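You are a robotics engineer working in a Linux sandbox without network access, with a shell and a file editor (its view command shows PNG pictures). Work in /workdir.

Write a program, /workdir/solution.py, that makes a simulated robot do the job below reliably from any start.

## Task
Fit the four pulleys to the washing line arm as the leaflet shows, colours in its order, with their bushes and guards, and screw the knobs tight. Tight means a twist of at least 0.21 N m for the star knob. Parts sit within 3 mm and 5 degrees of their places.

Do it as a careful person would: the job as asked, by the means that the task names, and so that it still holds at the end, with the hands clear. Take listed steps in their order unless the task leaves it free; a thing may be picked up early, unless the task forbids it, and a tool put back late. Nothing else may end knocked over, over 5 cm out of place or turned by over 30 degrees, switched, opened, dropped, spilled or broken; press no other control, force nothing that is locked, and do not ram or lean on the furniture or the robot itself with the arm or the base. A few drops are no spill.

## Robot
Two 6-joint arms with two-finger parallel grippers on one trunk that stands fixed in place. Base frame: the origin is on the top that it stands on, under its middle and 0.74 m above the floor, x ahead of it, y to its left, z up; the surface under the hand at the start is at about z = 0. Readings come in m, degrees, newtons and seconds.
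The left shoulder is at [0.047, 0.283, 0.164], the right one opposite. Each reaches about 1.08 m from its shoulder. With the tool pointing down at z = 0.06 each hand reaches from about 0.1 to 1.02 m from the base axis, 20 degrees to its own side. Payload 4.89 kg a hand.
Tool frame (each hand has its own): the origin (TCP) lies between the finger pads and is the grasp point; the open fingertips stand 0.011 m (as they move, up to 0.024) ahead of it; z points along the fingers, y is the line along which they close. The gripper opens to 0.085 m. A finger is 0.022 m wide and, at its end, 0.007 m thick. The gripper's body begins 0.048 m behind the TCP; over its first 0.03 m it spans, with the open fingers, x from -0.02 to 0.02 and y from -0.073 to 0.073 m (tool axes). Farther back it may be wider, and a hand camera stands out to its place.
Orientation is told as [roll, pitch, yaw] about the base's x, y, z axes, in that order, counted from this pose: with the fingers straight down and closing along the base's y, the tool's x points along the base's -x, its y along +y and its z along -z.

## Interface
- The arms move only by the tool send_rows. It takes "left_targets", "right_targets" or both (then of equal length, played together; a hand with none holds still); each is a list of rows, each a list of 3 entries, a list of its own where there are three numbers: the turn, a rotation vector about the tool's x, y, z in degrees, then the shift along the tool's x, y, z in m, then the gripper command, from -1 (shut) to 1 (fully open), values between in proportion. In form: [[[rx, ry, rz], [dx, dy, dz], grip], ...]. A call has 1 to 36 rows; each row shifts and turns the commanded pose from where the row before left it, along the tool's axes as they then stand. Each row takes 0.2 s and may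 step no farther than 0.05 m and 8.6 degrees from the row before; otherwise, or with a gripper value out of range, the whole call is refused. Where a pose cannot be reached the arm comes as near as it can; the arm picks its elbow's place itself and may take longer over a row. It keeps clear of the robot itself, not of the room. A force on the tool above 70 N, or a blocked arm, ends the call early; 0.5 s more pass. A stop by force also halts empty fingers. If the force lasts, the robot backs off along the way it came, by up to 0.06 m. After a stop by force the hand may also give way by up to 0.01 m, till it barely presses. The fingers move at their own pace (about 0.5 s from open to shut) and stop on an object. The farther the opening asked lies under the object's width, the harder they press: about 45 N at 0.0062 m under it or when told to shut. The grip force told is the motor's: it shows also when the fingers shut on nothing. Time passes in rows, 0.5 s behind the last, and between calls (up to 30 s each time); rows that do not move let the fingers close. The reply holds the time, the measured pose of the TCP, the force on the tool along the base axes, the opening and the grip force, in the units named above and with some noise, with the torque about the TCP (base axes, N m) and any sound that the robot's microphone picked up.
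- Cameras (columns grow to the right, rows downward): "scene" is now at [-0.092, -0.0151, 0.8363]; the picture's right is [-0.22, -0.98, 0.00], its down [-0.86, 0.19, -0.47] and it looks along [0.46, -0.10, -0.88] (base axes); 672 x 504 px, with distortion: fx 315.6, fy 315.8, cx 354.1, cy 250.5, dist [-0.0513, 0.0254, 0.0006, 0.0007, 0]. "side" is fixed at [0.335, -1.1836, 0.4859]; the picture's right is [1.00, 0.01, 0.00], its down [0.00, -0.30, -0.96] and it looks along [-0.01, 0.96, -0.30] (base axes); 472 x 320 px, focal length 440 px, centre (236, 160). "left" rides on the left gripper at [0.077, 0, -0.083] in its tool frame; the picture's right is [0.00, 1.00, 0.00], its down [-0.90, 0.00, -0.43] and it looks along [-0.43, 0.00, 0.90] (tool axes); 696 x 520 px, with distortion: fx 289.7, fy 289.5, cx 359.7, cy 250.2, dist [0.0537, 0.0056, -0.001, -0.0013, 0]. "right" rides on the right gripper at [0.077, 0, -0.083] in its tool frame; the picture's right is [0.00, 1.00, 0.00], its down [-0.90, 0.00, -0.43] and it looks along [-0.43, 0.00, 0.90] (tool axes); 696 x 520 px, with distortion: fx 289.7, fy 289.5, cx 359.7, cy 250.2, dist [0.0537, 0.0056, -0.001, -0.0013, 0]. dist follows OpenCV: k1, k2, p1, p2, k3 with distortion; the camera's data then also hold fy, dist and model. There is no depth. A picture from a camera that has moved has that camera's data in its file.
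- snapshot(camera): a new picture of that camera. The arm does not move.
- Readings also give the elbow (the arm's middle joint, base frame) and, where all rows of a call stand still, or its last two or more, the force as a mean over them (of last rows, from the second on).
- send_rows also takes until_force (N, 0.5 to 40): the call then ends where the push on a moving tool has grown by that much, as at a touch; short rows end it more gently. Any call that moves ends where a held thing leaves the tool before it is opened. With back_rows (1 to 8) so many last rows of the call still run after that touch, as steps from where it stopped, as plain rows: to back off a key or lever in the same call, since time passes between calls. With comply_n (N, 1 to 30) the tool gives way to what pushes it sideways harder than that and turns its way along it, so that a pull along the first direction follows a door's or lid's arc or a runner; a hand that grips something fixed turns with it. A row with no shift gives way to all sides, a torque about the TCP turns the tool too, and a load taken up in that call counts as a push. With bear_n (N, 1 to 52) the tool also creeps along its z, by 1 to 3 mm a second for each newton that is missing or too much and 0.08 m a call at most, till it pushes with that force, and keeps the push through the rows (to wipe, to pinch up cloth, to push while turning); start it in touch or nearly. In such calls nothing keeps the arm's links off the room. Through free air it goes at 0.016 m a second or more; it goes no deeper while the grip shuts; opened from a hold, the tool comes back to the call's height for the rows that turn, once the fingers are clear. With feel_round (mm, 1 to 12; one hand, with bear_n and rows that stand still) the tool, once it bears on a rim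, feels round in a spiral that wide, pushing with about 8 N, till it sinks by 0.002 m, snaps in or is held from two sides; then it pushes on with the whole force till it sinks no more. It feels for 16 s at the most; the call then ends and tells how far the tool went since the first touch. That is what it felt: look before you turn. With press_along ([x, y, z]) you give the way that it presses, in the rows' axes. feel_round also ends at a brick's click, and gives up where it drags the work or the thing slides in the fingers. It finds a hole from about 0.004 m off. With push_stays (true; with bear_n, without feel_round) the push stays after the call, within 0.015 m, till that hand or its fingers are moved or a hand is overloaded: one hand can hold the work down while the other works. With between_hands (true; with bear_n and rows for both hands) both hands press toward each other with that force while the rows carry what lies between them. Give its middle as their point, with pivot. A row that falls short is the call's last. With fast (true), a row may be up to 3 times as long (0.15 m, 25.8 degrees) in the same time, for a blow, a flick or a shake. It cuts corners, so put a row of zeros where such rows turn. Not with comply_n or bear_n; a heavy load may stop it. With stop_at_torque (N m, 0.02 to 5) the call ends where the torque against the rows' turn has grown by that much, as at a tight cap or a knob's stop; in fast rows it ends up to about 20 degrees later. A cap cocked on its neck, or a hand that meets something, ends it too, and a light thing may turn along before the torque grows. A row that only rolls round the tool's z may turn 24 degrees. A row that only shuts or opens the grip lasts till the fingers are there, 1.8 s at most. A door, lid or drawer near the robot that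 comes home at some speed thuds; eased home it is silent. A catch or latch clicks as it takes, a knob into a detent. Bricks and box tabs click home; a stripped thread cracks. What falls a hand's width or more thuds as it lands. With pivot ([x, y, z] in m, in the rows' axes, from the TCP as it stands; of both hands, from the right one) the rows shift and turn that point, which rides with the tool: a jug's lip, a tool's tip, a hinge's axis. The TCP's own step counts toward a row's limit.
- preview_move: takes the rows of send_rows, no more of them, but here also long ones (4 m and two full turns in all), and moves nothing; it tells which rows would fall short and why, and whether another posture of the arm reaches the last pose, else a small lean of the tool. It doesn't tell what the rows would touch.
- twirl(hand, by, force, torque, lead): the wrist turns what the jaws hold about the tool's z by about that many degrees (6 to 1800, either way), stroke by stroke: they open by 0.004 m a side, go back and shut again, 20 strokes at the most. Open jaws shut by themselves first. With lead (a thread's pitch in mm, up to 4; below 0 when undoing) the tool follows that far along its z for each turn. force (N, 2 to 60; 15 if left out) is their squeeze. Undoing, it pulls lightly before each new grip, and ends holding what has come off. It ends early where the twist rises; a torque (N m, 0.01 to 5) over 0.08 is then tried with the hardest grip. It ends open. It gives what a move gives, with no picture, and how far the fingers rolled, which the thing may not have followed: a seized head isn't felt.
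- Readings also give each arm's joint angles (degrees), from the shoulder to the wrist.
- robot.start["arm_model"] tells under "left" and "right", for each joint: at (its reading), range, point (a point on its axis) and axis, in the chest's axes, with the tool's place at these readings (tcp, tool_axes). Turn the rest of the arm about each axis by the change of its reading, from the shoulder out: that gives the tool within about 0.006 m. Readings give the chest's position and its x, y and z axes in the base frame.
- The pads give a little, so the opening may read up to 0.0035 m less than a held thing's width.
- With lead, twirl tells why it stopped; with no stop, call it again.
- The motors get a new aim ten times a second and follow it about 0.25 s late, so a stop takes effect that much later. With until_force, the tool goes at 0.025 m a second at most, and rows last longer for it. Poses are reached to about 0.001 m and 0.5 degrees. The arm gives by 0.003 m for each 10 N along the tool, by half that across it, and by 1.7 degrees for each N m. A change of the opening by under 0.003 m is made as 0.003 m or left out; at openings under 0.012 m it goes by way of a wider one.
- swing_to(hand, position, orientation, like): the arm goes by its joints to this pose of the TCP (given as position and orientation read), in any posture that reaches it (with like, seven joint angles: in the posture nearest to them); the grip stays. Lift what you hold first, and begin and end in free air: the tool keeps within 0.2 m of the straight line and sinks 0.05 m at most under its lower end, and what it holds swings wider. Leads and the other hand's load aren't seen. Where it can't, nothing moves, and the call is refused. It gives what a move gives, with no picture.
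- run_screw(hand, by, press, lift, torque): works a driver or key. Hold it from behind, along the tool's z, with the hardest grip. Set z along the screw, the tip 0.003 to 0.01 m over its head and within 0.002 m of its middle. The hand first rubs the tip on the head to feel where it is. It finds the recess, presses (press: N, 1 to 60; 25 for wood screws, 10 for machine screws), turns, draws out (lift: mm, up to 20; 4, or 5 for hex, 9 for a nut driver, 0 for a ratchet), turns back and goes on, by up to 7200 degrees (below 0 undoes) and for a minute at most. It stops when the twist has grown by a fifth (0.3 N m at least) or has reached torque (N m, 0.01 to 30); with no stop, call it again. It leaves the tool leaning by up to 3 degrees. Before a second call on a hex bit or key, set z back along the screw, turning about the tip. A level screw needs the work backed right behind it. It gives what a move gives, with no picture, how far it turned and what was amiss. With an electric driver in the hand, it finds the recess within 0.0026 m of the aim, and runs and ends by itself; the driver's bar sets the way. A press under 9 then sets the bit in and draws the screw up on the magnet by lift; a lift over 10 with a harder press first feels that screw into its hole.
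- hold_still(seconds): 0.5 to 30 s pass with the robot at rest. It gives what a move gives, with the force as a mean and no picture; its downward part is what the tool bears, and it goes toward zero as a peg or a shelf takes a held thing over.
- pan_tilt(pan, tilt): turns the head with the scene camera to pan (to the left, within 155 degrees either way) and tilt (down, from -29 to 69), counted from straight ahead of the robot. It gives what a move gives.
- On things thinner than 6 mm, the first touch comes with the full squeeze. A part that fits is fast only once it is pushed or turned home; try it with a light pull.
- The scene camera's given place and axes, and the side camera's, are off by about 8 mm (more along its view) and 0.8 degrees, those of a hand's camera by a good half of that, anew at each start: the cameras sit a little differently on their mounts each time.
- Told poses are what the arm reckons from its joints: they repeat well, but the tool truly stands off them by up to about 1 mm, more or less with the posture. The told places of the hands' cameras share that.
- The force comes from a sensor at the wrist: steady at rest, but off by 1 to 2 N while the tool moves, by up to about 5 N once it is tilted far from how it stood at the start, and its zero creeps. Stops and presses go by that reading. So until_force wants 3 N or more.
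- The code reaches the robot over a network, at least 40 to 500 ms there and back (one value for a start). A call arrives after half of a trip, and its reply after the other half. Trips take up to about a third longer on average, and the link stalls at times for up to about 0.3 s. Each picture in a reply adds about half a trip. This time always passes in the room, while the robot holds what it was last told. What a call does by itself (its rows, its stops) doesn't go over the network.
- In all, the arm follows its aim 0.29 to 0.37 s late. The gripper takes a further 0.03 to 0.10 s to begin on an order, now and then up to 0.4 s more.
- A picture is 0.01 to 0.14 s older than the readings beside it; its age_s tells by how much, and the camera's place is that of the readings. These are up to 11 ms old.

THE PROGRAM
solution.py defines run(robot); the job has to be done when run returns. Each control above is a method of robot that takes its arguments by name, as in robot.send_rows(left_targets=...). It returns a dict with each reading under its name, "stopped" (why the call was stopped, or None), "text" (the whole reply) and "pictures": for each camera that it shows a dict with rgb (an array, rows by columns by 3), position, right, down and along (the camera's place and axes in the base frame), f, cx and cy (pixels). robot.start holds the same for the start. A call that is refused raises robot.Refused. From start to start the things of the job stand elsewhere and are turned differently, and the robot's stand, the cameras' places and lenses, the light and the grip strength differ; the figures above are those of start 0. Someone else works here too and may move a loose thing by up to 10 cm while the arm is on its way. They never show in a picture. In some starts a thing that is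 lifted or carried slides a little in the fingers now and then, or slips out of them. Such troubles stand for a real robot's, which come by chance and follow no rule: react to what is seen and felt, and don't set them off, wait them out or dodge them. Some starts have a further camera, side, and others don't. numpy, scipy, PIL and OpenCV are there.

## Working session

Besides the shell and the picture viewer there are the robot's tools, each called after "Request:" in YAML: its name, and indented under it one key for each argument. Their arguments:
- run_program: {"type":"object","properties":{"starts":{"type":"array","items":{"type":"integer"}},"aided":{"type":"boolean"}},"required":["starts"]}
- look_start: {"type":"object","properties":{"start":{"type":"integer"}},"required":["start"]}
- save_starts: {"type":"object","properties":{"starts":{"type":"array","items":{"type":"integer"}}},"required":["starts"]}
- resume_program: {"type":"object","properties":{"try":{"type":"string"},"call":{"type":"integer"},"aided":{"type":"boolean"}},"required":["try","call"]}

Start 0 reads:
t: 0.0
left_position: [0.5048, 0.2446, 0.3418]
left_orientation: [0.0, 0.0, 0.0]
left_force: [0.0, 0.0, 0.0]
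left_moment: [0.0, 0.0, 0.0]
left_grip_width: 0.0851
left_grasp_force: 0.1
left_joint angles: [5.3, -4.4, 0.0, 95.0, 90.5, 90.0, 5.3]
left_elbow: [0.0272, 0.4158, 0.5879]
right_position: [0.5125, -0.2286, 0.3121]
right_orientation: [0.0, 0.0, 0.1]
right_force: [0.0, 0.0, 0.0]
right_moment: [0.0, 0.0, 0.0]
right_grip_width: 0.0851
right_grasp_force: 0.0
right_joint angles: [7.1, -2.4, 0.0, 97.5, 95.0, 90.0, 7.0]
right_elbow: [0.0409, -0.415, 0.589]
chest position: [0.0001, -0.0, 0.1641]
chest axes: [[1.0, 0.0, 0.0], [0.0, 1.0, 0.0], [0.0, 0.0, 1.0]]
head pan, tilt: [-12.5, 61.8]
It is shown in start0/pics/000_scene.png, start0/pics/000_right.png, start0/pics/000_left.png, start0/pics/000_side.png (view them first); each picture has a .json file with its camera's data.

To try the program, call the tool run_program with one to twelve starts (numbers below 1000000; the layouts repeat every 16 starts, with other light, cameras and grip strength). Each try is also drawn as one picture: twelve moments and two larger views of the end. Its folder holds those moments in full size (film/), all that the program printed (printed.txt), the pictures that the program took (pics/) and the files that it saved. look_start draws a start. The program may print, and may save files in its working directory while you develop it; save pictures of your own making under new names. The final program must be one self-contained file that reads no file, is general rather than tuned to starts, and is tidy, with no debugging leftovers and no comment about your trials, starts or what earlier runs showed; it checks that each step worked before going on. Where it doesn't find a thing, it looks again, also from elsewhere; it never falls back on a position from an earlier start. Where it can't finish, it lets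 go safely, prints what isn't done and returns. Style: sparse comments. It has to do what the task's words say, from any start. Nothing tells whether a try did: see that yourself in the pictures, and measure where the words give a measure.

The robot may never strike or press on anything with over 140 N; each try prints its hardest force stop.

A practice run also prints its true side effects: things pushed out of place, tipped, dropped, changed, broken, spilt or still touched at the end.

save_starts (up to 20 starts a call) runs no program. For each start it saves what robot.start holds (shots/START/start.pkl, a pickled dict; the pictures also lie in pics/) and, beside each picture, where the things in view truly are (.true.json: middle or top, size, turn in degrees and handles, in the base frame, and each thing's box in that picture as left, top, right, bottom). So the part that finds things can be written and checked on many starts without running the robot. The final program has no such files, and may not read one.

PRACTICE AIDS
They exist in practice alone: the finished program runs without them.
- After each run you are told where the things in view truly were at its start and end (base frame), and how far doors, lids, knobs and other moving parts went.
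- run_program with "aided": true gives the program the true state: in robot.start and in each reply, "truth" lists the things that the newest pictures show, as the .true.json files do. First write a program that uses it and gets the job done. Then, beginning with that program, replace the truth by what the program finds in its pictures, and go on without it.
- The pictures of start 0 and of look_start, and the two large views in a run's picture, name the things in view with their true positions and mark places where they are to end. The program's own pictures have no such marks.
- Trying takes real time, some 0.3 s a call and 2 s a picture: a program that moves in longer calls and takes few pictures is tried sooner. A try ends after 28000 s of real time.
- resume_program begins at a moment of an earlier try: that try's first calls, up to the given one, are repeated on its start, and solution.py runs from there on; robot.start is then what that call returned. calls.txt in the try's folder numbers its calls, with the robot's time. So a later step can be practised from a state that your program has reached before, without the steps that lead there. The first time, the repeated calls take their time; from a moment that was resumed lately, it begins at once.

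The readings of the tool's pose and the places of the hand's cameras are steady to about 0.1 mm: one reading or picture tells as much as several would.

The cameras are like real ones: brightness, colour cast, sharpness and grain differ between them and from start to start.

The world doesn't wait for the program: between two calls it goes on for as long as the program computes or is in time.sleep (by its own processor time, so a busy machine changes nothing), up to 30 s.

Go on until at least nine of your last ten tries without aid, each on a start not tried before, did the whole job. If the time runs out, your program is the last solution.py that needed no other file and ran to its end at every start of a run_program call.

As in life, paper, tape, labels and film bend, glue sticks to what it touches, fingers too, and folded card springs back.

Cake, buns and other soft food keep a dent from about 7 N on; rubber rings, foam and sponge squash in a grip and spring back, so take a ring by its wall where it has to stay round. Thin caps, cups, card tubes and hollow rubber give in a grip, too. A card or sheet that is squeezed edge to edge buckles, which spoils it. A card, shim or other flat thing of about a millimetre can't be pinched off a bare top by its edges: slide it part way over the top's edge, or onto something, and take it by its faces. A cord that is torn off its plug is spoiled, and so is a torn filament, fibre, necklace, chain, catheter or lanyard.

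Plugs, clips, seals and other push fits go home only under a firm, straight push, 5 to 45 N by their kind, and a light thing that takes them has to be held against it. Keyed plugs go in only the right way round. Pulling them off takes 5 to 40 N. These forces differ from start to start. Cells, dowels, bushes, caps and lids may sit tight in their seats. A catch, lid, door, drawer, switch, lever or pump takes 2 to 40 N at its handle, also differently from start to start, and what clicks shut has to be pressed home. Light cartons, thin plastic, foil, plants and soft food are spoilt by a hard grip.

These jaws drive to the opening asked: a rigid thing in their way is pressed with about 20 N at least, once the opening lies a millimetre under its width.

```bash
cd /workdir; ls -laR . | head -50; cat start0/pics/*.json; nproc; free -g; python3 -c "import cv2, scipy, numpy; print(cv2.__version__, scipy.__version__, numpy.__version__)"
```

```text
.:
total 16
drwxr-xr-x  4 agent agent 4096 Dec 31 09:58 .
drwxr-xr-x 22 root  root  4096 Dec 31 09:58 ..
drwxr-xr-x  2 agent agent 4096 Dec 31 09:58 pics
drwxr-xr-x  3 agent agent 4096 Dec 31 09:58 start0

./pics:
total 8
drwxr-xr-x 2 agent agent 4096 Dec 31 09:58 .
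drwxr-xr-x 4 agent agent 4096 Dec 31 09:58 ..

./start0:
total 12
drwxr-xr-x 3 agent agent 4096 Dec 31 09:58 .
drwxr-xr-x 4 agent agent 4096 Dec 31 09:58 ..
drwxr-xr-x 2 agent agent 4096 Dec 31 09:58 pics

./start0/pics:
total 1804
drwxr-xr-x 2 agent agent   4096 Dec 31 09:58 .
drwxr-xr-x 3 agent agent   4096 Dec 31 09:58 ..
-rw-r--r-- 1 agent agent    270 Jan  1  1970 000_left.json
-rw-r--r-- 1 agent agent 545074 Jan  1  1970 000_left.png
-rw-r--r-- 1 agent agent    272 Jan  1  1970 000_right.json
-rw-r--r-- 1 agent agent 467912 Jan  1  1970 000_right.png
-rw-r--r-- 1 agent agent    277 Jan  1  1970 000_scene.json
-rw-r--r-- 1 agent agent 528973 Jan  1  1970 000_scene.png
-rw-r--r-- 1 agent agent    192 Jan  1  1970 000_side.json
-rw-r--r-- 1 agent agent 269902 Jan  1  1970 000_side.png
{"position": [0.428, 0.2445, 0.4257], "right": [0.001, 1.0, 0.0009], "down": [0.9033, -0.0013, 0.4291], "along": [0.4291, 0.0004, -0.9033], "f": 289.7, "cx": 359.7, "cy": 250.2, "fy": 289.5, "dist": [0.0537, 0.0056, -0.001, -0.0013, 0], "model": "radial", "age_s": 0.04}{"position": [0.4354, -0.2281, 0.3955], "right": [-0.0, 1.0, 0.0013], "down": [0.9029, -0.0005, 0.4298], "along": [0.4298, 0.0012, -0.9029], "f": 289.7, "cx": 359.7, "cy": 250.2, "fy": 289.5, "dist": [0.0537, 0.0056, -0.001, -0.0013, 0], "model": "radial", "age_s": 0.041}{"position": [-0.092, -0.0151, 0.8363], "right": [-0.2166, -0.9763, 0.0], "down": [-0.8601, 0.1908, -0.473], "along": [0.4618, -0.1025, -0.8811], "f": 315.6, "cx": 354.1, "cy": 250.5, "fy": 315.8, "dist": [-0.0513, 0.0254, 0.0006, 0.0007, 0], "model": "radial", "age_s": 0.051}{"position": [0.335, -1.1836, 0.4859], "right": [1.0, 0.0072, 0.0], "down": [0.0021, -0.296, -0.9552], "along": [-0.0069, 0.9552, -0.296], "f": 439.6, "cx": 236.0, "cy": 160.0, "age_s":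 0.026}2
               total        used        free      shared  buff/cache   available
Mem:               3           0           3           0           0           3
Swap:              0           0           0
4.12.0 1.16.1 2.3.5
```

View /workdir/start0/pics/000_scene.png

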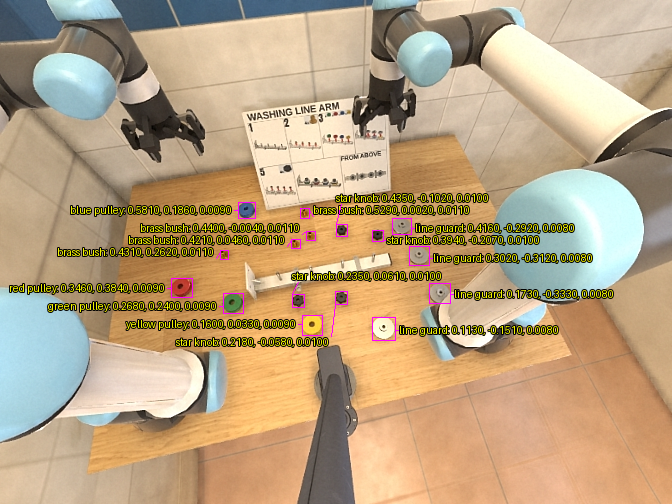

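View /workdir/start0/pics/000_right.png

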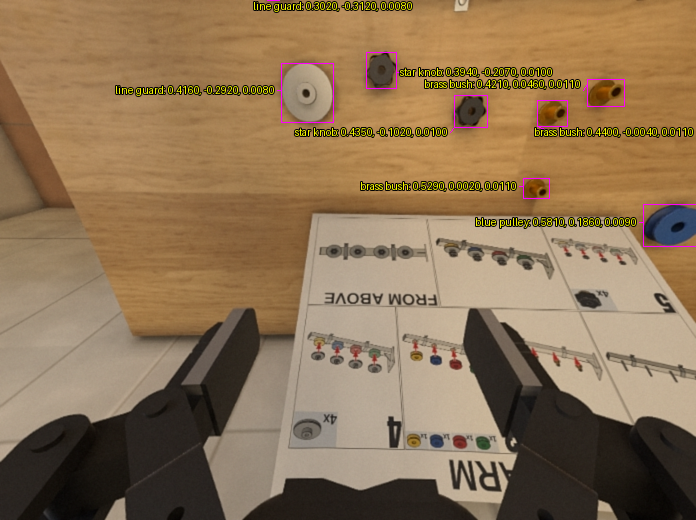

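View /workdir/start0/pics/000_left.png

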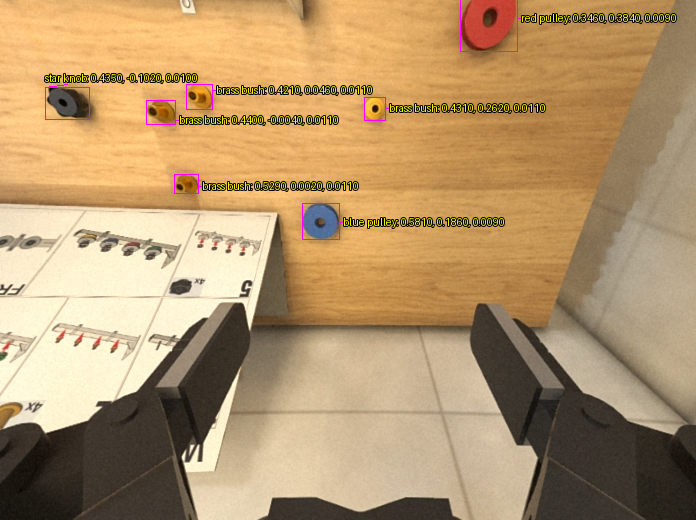

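View /workdir/start0/pics/000_side.png

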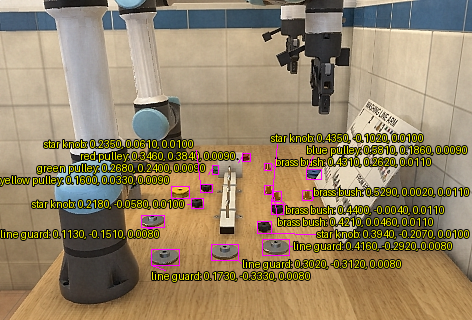

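Request:
save_starts:
  starts: [0,1,2,3,4,5,6,7,8,9,10,11,12,13,14,15]

```text
shots/0: start.pkl, pics/000_scene.true.json, pics/000_right.true.json, pics/000_left.true.json, pics/000_side.true.json
shots/1: start.pkl, pics/000_scene.true.json, pics/000_right.true.json, pics/000_left.true.json, pics/000_side.true.json
shots/2: start.pkl, pics/000_scene.true.json, pics/000_right.true.json, pics/000_left.true.json, pics/000_side.true.json
shots/3: start.pkl, pics/000_scene.true.json, pics/000_right.true.json, pics/000_left.true.json, pics/000_side.true.json
shots/4: start.pkl, pics/000_scene.true.json, pics/000_right.true.json, pics/000_left.true.json, pics/000_side.true.json
shots/5: start.pkl, pics/000_scene.true.json, pics/000_right.true.json, pics/000_left.true.json, pics/000_side.true.json
shots/6: start.pkl, pics/000_scene.true.json, pics/000_right.true.json, pics/000_left.true.json, pics/000_side.true.json
shots/7: start.pkl, pics/000_scene.true.json, pics/000_right.true.json, pics/000_left.true.json, pics/000_side.true.json
shots/8: start.pkl, pics/000_scene.true.json, pics/000_right.true.json, pics/000_left.true.json, pics/000_side.true.json
shots/9: start.pkl, pics/000_scene.true.json, pics/000_right.true.json, pics/000_left.true.json, pics/000_side.true.json
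shots/10: start.pkl, pics/000_scene.true.json, pics/000_right.true.json, pics/000_left.true.json, pics/000_side.true.json
shots/11: start.pkl, pics/000_scene.true.json, pics/000_right.true.json, pics/000_left.true.json, pics/000_side.true.json
shots/12: start.pkl, pics/000_scene.true.json, pics/000_right.true.json, pics/000_left.true.json, pics/000_side.true.json
shots/13: start.pkl, pics/000_scene.true.json, pics/000_right.true.json, pics/000_left.true.json, pics/000_side.true.json
shots/14: start.pkl, pics/000_scene.true.json, pics/000_right.true.json, pics/000_left.true.json, pics/000_side.true.json
shots/15: start.pkl, pics/000_scene.true.json, pics/000_right.true.json, pics/000_left.true.json, pics/000_side.true.json
```

```bash
cd /workdir; ls shots/0 shots/0/pics; cat shots/0/pics/000_scene.true.json; echo; python3 -c "
import pickle
d=pickle.load(open('shots/0/start.pkl','rb'))
for k,v in d.items():
    if k=='pictures':
        for c,p in v.items(): print(c,{a:(b if a!='rgb' else b.shape) for a,b in p.items()})
    else: print(k,repr(v))
"
```

```text
shots/0:
pics
start.pkl

shots/0/pics:
000_left.json
000_left.png
000_left.true.json
000_right.json
000_right.png
000_right.true.json
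000_scene.json
000_scene.png
000_scene.true.json
000_side.json
000_side.png
000_side.true.json
{"time_s": 0.0, "things": [{"name": "brass bush", "centre": [0.431, 0.262, 0.011], "size": [0.026, 0.026, 0.022], "yaw": -167.0, "tilt": 0, "foot_top_z": [0.0, 0.022], "box": [220, 250, 228, 259]}, {"name": "green pulley", "centre": [0.268, 0.24, 0.009], "size": [0.052, 0.051, 0.017], "yaw": 111.0, "tilt": 0, "foot_top_z": [0.0, 0.017], "box": [223, 293, 243, 313]}, {"name": "line guard", "centre": [0.302, -0.312, 0.008], "size": [0.059, 0.059, 0.016], "yaw": -36.0, "tilt": 0, "foot_top_z": [0.0, 0.016], "box": [409, 246, 429, 265]}, {"name": "brass bush", "centre": [0.44, -0.004, 0.011], "size": [0.026, 0.026, 0.022], "yaw": -180.0, "tilt": 0, "foot_top_z": [0.0, 0.022], "box": [306, 231, 315, 240]}, {"name": "red pulley", "centre": [0.346, 0.384, 0.009], "size": [0.052, 0.051, 0.017], "yaw": -63.0, "tilt": 0, "foot_top_z": [0.0, 0.017], "box": [171, 278, 192, 297]}, {"name": "line guard", "centre": [0.113, -0.151, 0.008], "size": [0.059, 0.059, 0.016], "yaw": -170.0, "tilt": 0, "foot_top_z": [0.0, 0.016], "box": [372, 317, 395, 340]}, {"name": "brass bush", "centre": [0.529, 0.002, 0.011], "size": [0.026, 0.026, 0.022], "yaw": 157.0, "tilt": 0, "foot_top_z": [0.0, 0.022], "box": [300, 208, 309, 218]}, {"name": "blue pulley", "centre": [0.581, 0.186, 0.009], "size": [0.052, 0.051, 0.017], "yaw": -157.0, "tilt": 0, "foot_top_z": [0.0, 0.017], "box": [238, 202, 255, 218]}, {"name": "line guard", "centre": [0.416, -0.292, 0.008], "size": [0.059, 0.059, 0.016], "yaw": -105.0, "tilt": 0, "foot_top_z": [0.0, 0.016], "box": [392, 218, 411, 234]}, {"name": "brass bush", "centre": [0.421, 0.046, 0.011], "size": [0.026, 0.026, 0.022], "yaw": 30.0, "tilt": 0, "foot_top_z": [0.0, 0.022],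 "box": [291, 239, 300, 248]}, {"name": "yellow pulley", "centre": [0.16, 0.033, 0.009], "size": [0.052, 0.051, 0.017], "yaw": 97.0, "tilt": 0, "foot_top_z": [0.0, 0.017], "box": [302, 315, 322, 335]}, {"name": "line guard", "centre": [0.173, -0.333, 0.008], "size": [0.059, 0.059, 0.016], "yaw": -98.0, "tilt": 0, "foot_top_z": [0.0, 0.016], "box": [429, 283, 450, 303]}, {"name": "star knob", "centre": [0.394, -0.207, 0.01], "size": [0.032, 0.032, 0.019], "yaw": -78.0, "tilt": 0, "foot_top_z": [0.0, 0.019], "box": [372, 230, 383, 241]}, {"name": "star knob", "centre": [0.235, 0.061, 0.01], "size": [0.032, 0.032, 0.019], "yaw": 119.0, "tilt": 0, "foot_top_z": [0.0, 0.019], "box": [292, 294, 304, 307]}, {"name": "star knob", "centre": [0.435, -0.102, 0.01], "size": [0.032, 0.032, 0.019], "yaw": 147.0, "tilt": 0, "foot_top_z": [0.0, 0.019], "box": [336, 224, 347, 236]}, {"name": "star knob", "centre": [0.218, -0.058, 0.01], "size": [0.032, 0.032, 0.019], "yaw": 99.0, "tilt": 0, "foot_top_z": [0.0, 0.019], "box": [335, 291, 347, 304]}]}
stopped None
text 't: 0.0\nleft_position: [0.5048, 0.2446, 0.3418]\nleft_orientation: [0.0, 0.0, 0.0]\nleft_force: [0.0, 0.0, 0.0]\nleft_moment: [0.0, 0.0, 0.0]\nleft_grip_width: 0.0851\nleft_grasp_force: 0.1\nleft_joint angles: [5.3, -4.4, 0.0, 95.0, 90.5, 90.0, 5.3]\nleft_elbow: [0.0272, 0.4158, 0.5879]\nright_position: [0.5125, -0.2286, 0.3121]\nright_orientation: [0.0, 0.0, 0.1]\nright_force: [0.0, 0.0, 0.0]\nright_moment: [0.0, 0.0, 0.0]\nright_grip_width: 0.0851\nright_grasp_force: 0.0\nright_joint angles: [7.1, -2.4, 0.0, 97.5, 95.0, 90.0, 7.0]\nright_elbow: [0.0409, -0.415, 0.589]\nchest position: [0.0001, -0.0, 0.1641]\nchest axes: [[1.0, 0.0, 0.0], [0.0, 1.0, 0.0], [0.0, 0.0, 1.0]]\nhead pan, tilt: [-12.5, 61.8]'
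t 0.0
left_position [0.5048, 0.2446, 0.3418]
left_orientation [0.0, 0.0, 0.0]
left_force [0.0, 0.0, 0.0]
left_moment [0.0, 0.0, 0.0]
left_grip_width 0.0851
left_grasp_force 0.1
left_joint angles [5.3, -4.4, 0.0, 95.0, 90.5, 90.0, 5.3]
left_elbow [0.0272, 0.4158, 0.5879]
right_position [0.5125, -0.2286, 0.3121]
right_orientation [0.0, 0.0, 0.1]
right_force [0.0, 0.0, 0.0]
right_moment [0.0, 0.0, 0.0]
right_grip_width 0.0851
right_grasp_force 0.0
right_joint angles [7.1, -2.4, 0.0, 97.5, 95.0, 90.0, 7.0]
right_elbow [0.0409, -0.415, 0.589]
chest position [0.0001, -0.0, 0.1641]
chest axes [[1.0, 0.0, 0.0], [0.0, 1.0, 0.0], [0.0, 0.0, 1.0]]
head pan, tilt [-12.5, 61.8]
scene {'position': array([-0.092 , -0.0151,  0.8363]), 'right': array([-0.2166, -0.9763,  0.    ]), 'down': array([-0.8601,  0.1908, -0.473 ]), 'along': array([ 0.4618, -0.1025, -0.8811]), 'f': 315.6, 'cx': 354.1, 'cy': 250.5, 'fy': 315.8, 'dist': array([-0.0513,  0.0254,  0.0006,  0.0007,  0.    ]), 'model': 'radial', 'age_s': 0.051, 'rgb': (504, 672, 3)}
right {'position': array([ 0.4354, -0.2281,  0.3955]), 'right': array([-0.    ,  1.    ,  0.0013]), 'down': array([ 9.029e-01, -5.000e-04,  4.298e-01]), 'along': array([ 0.4298,  0.0012, -0.9029]), 'f': 289.7, 'cx': 359.7, 'cy': 250.2, 'fy': 289.5, 'dist': array([ 0.0537,  0.0056, -0.001 , -0.0013,  0.    ]), 'model': 'radial', 'age_s': 0.041, 'rgb': (520, 696, 3)}
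left {'position': array([0.428 , 0.2445, 0.4257]), 'right': array([1.e-03, 1.e+00, 9.e-04]), 'down': array([ 0.9033, -0.0013,  0.4291]), 'along': array([ 4.291e-01,  4.000e-04, -9.033e-01]), 'f': 289.7, 'cx': 359.7, 'cy': 250.2, 'fy': 289.5, 'dist': array([ 0.0537,  0.0056, -0.001 , -0.0013,  0.    ]), 'model': 'radial', 'age_s': 0.04, 'rgb': (520, 696, 3)}
side {'position': array([ 0.335 , -1.1836,  0.4859]), 'right': array([1.    , 0.0072, 0.    ]), 'down': array([ 0.0021, -0.296 , -0.9552]), 'along': array([-0.0069,  0.9552, -0.296 ]), 'f': 439.6, 'cx': 236.0, 'cy': 160.0, 'age_s': 0.026, 'rgb': (320, 472, 3)}
arm_model {'left': {'at': [5.27, -4.43, 0.0, 95.01, 90.54, 90.0, 5.26], 'range': [[-170.0, 170.0], [-95.0, 112.0], [0.0, 0.0], [2.0, 164.0], [-66.0, 273.0], [-170.0, 170.0], [-175.0, 175.0]], 'point': [[0.06, 0.42, 0.0], [0.0473, 0.2826, 0.0], [0.0473, 0.2826, 0.0], [0.0267, 0.416, 0.4238], [0.417, 0.3801, 0.4198], [0.4054, 0.2536, 0.4198], [0.5049, 0.2444, 0.3197]], 'axis': [[0.0, 0.0, -1.0], [0.0918, 0.9958, 0.0], [0.0, 0.0, 0.0], [0.0918, 0.9958, 0.0], [-0.0918, -0.9958, 0.0], [0.9958, -0.0918, -0.0007], [0.0006, -0.0001, 1.0]], 'slides': [False, False, False, False, False, False, False], 'tcp': [0.5048, 0.2445, 0.1777], 'tool_axes': [[-1.0, 0.0001, 0.0006], [0.0001, 1.0, 0.0001], [-0.0006, 0.0001, -1.0]]}, 'right': {'at': [7.06, -2.42, 0.0, 97.48, 95.05, 89.97, 7.0], 'range': [[-170.0, 170.0], [-95.0, 112.0], [0.0, 0.0], [2.0, 164.0], [-66.0, 273.0], [-170.0, 170.0], [-175.0, 175.0]], 'point': [[0.06, -0.42, 0.0], [0.043, -0.283, 0.0], [0.043, -0.283, 0.0], [0.0413, -0.4153, 0.4247], [0.4288, -0.3673, 0.3901], [0.4132, -0.2412, 0.3901], [0.5125, -0.2289, 0.2901]], 'axis': [[0.0, 0.0, 1.0], [-0.1229, 0.9924, 0.0], [0.0, 0.0, 0.0], [-0.1229, 0.9924, 0.0], [0.1229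, -0.9924, 0.0], [-0.9924, -0.1229, 0.0001], [-0.0002, 0.0006, -1.0]], 'slides': [False, False, False, False, False, False, False], 'tcp': [0.5124, -0.2288, 0.1481], 'tool_axes': [[-1.0, -0.001, 0.0002], [-0.001, 1.0, 0.0006], [-0.0002, 0.0006, -1.0]]}}
```

```bash
cd /workdir; mkdir -p v; python3 -c "
import pickle,cv2,numpy as np
for g in range(4):
    ims=[]
    for s in range(4*g,4*g+4):
        d=pickle.load(open(f'shots/{s}/start.pkl','rb'))
        ims.append(d['pictures']['scene']['rgb'][:,:,::-1])
        print(s,list(d['pictures']),d['pictures']['scene']['position'],d['head pan, tilt'],d['left_position'],d['right_position'],d['left_orientation'],d['chest position'],d['pictures']['scene']['f'],d['pictures']['left']['f'],d['pictures']['left']['rgb'].shape, d['pictures']['scene']['rgb'].shape)
    cv2.imwrite(f'v/g{g}.png',np.vstack([np.hstack(ims[:2]),np.hstack(ims[2:])]))
"
```

```text
0 ['scene', 'right', 'left', 'side'] [-0.092  -0.0151  0.8363] [-12.5, 61.8] [0.5048, 0.2446, 0.3418] [0.5125, -0.2286, 0.3121] [0.0, 0.0, 0.0] [0.0001, -0.0, 0.1641] 315.6 289.7 (520, 696, 3) (504, 672, 3)
1 ['scene', 'right', 'left', 'side'] [-0.095  -0.0119  0.8333] [-10.4, 64.3] [0.5569, 0.066, 0.3369] [0.5303, -0.448, 0.3167] [0.0, 0.0, 0.0] [0.0001, 0.0, 0.164] 337.9 289.7 (520, 696, 3) (504, 672, 3)
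2 ['scene', 'right', 'left', 'side'] [-9.620e-02  8.000e-04  8.315e-01] [0.7, 65.9] [0.5779, 0.2292, 0.3023] [0.5167, -0.2185, 0.305] [0.0, 0.0, 0.0] [0.0001, 0.0001, 0.164] 309.7 289.7 (520, 696, 3) (504, 672, 3)
3 ['scene', 'right', 'left', 'side'] [-0.0942 -0.0121  0.834 ] [-10.4, 63.7] [0.6312, 0.4774, 0.3413] [0.5516, -0.1, 0.3052] [0.1, 0.0, 0.0] [0.0001, -0.0001, 0.1642] 317.5 289.7 (520, 696, 3) (504, 672, 3)
4 ['scene', 'right', 'left', 'side'] [-0.0965 -0.016   0.8329] [-14.2, 64.7] [0.5264, 0.1946, 0.3029] [0.5912, -0.2712, 0.2968] [0.0, 0.0, 0.0] [-0.0, -0.0001, 0.1641] 309.8 289.7 (520, 696, 3) (504, 672, 3)
5 ['scene', 'right', 'left', 'side'] [-0.0894 -0.0269  0.8421] [-20.8, 57.1] [0.5585, 0.0526, 0.3212] [0.5157, -0.5945, 0.3359] [0.0, 0.0, 0.0] [0.0001, -0.0001, 0.164] 273.3 289.7 (520, 696, 3) (504, 672, 3)
6 ['scene', 'right', 'left', 'side'] [-0.0915 -0.0042  0.8355] [-3.5, 62.5] [0.5055, 0.2433, 0.2741] [0.5126, -0.2282, 0.3738] [0.0, 0.0, 0.0] [0.0, 0.0, 0.1639] 362.1 289.7 (520, 696, 3) (504, 672, 3)
7 ['scene', 'right', 'left', 'side'] [-0.0943  0.0025  0.833 ] [2.1, 64.6] [0.549, 0.432, 0.3347] [0.3876, -0.0245, 0.3773] [-0.1, -0.1, 0.4] [-0.0, 0.0003, 0.1641] 299.8 289.7 (520, 696, 3) (504, 672, 3)
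8 ['scene', 'right', 'left', 'side'] [-0.097   0.0171  0.8326] [15.2, 64.9] [0.5209, 0.3021, 0.3468] [0.6182, -0.1639, 0.279] [0.0, 0.0, 0.0] [0.0, 0.0001, 0.164] 291.0 289.7 (520, 696, 3) (504, 672, 3)
9 ['scene', 'right', 'left', 'side'] [-0.0948 -0.0207  0.8353] [-17.6, 62.6] [0.4745, -0.0127, 0.2815] [0.5559, -0.5661, 0.3284] [0.0, 0.0, 0.0] [0.0002, 0.0001, 0.1641] 341.6 289.7 (520, 696, 3) (504, 672, 3)
10 ['scene', 'right', 'left', 'side'] [-0.0953 -0.0066  0.8324] [-5.8, 65.1] [0.5271, 0.1908, 0.3363] [0.519, -0.2128, 0.3463] [0.0, -0.1, 0.1] [0.0, 0.0, 0.1638] 367.5 289.7 (520, 696, 3) (504, 672, 3)
11 ['scene', 'right', 'left', 'side'] [-0.1024 -0.0256  0.8308] [-23.9, 66.5] [0.5574, 0.065, 0.3804] [0.6542, -0.4483, 0.2807] [0.0, 0.0, 0.1] [-0.0001, 0.0, 0.164] 274.9 289.7 (520, 696, 3) (504, 672, 3)
12 ['scene', 'right', 'left', 'side'] [-0.0966  0.007   0.8314] [6.3, 65.9] [0.5962, 0.5178, 0.3276] [0.5433, -0.1402, 0.365] [0.0, -0.1, 0.0] [0.0001, -0.0002, 0.1641] 292.8 289.7 (520, 696, 3) (504, 672, 3)
13 ['scene', 'right', 'left', 'side'] [-0.0968 -0.013   0.8321] [-11.6, 65.4] [0.5577, 0.0655, 0.3362] [0.5171, -0.3912, 0.3048] [0.0, -0.1, 0.0] [0.0001, 0.0, 0.164] 308.1 289.7 (520, 696, 3) (504, 672, 3)
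14 ['scene', 'right', 'left', 'side'] [-0.0959  0.004   0.8318] [3.6, 65.6] [0.5814, 0.1921, 0.2946] [0.5474, -0.2947, 0.277] [0.0, -0.1, 0.0] [0.0, -0.0001, 0.1641] 310.9 289.7 (520, 696, 3) (504, 672, 3)
15 ['scene', 'right', 'left', 'side'] [-0.0956 -0.0061  0.8322] [-5.5, 65.3] [0.5115, 0.2312, 0.3468] [0.5388, -0.1557, 0.2853] [-0.1, -0.1, 0.1] [0.0001, 0.0, 0.164] 354.6 289.7 (520, 696, 3) (504, 672, 3)
```

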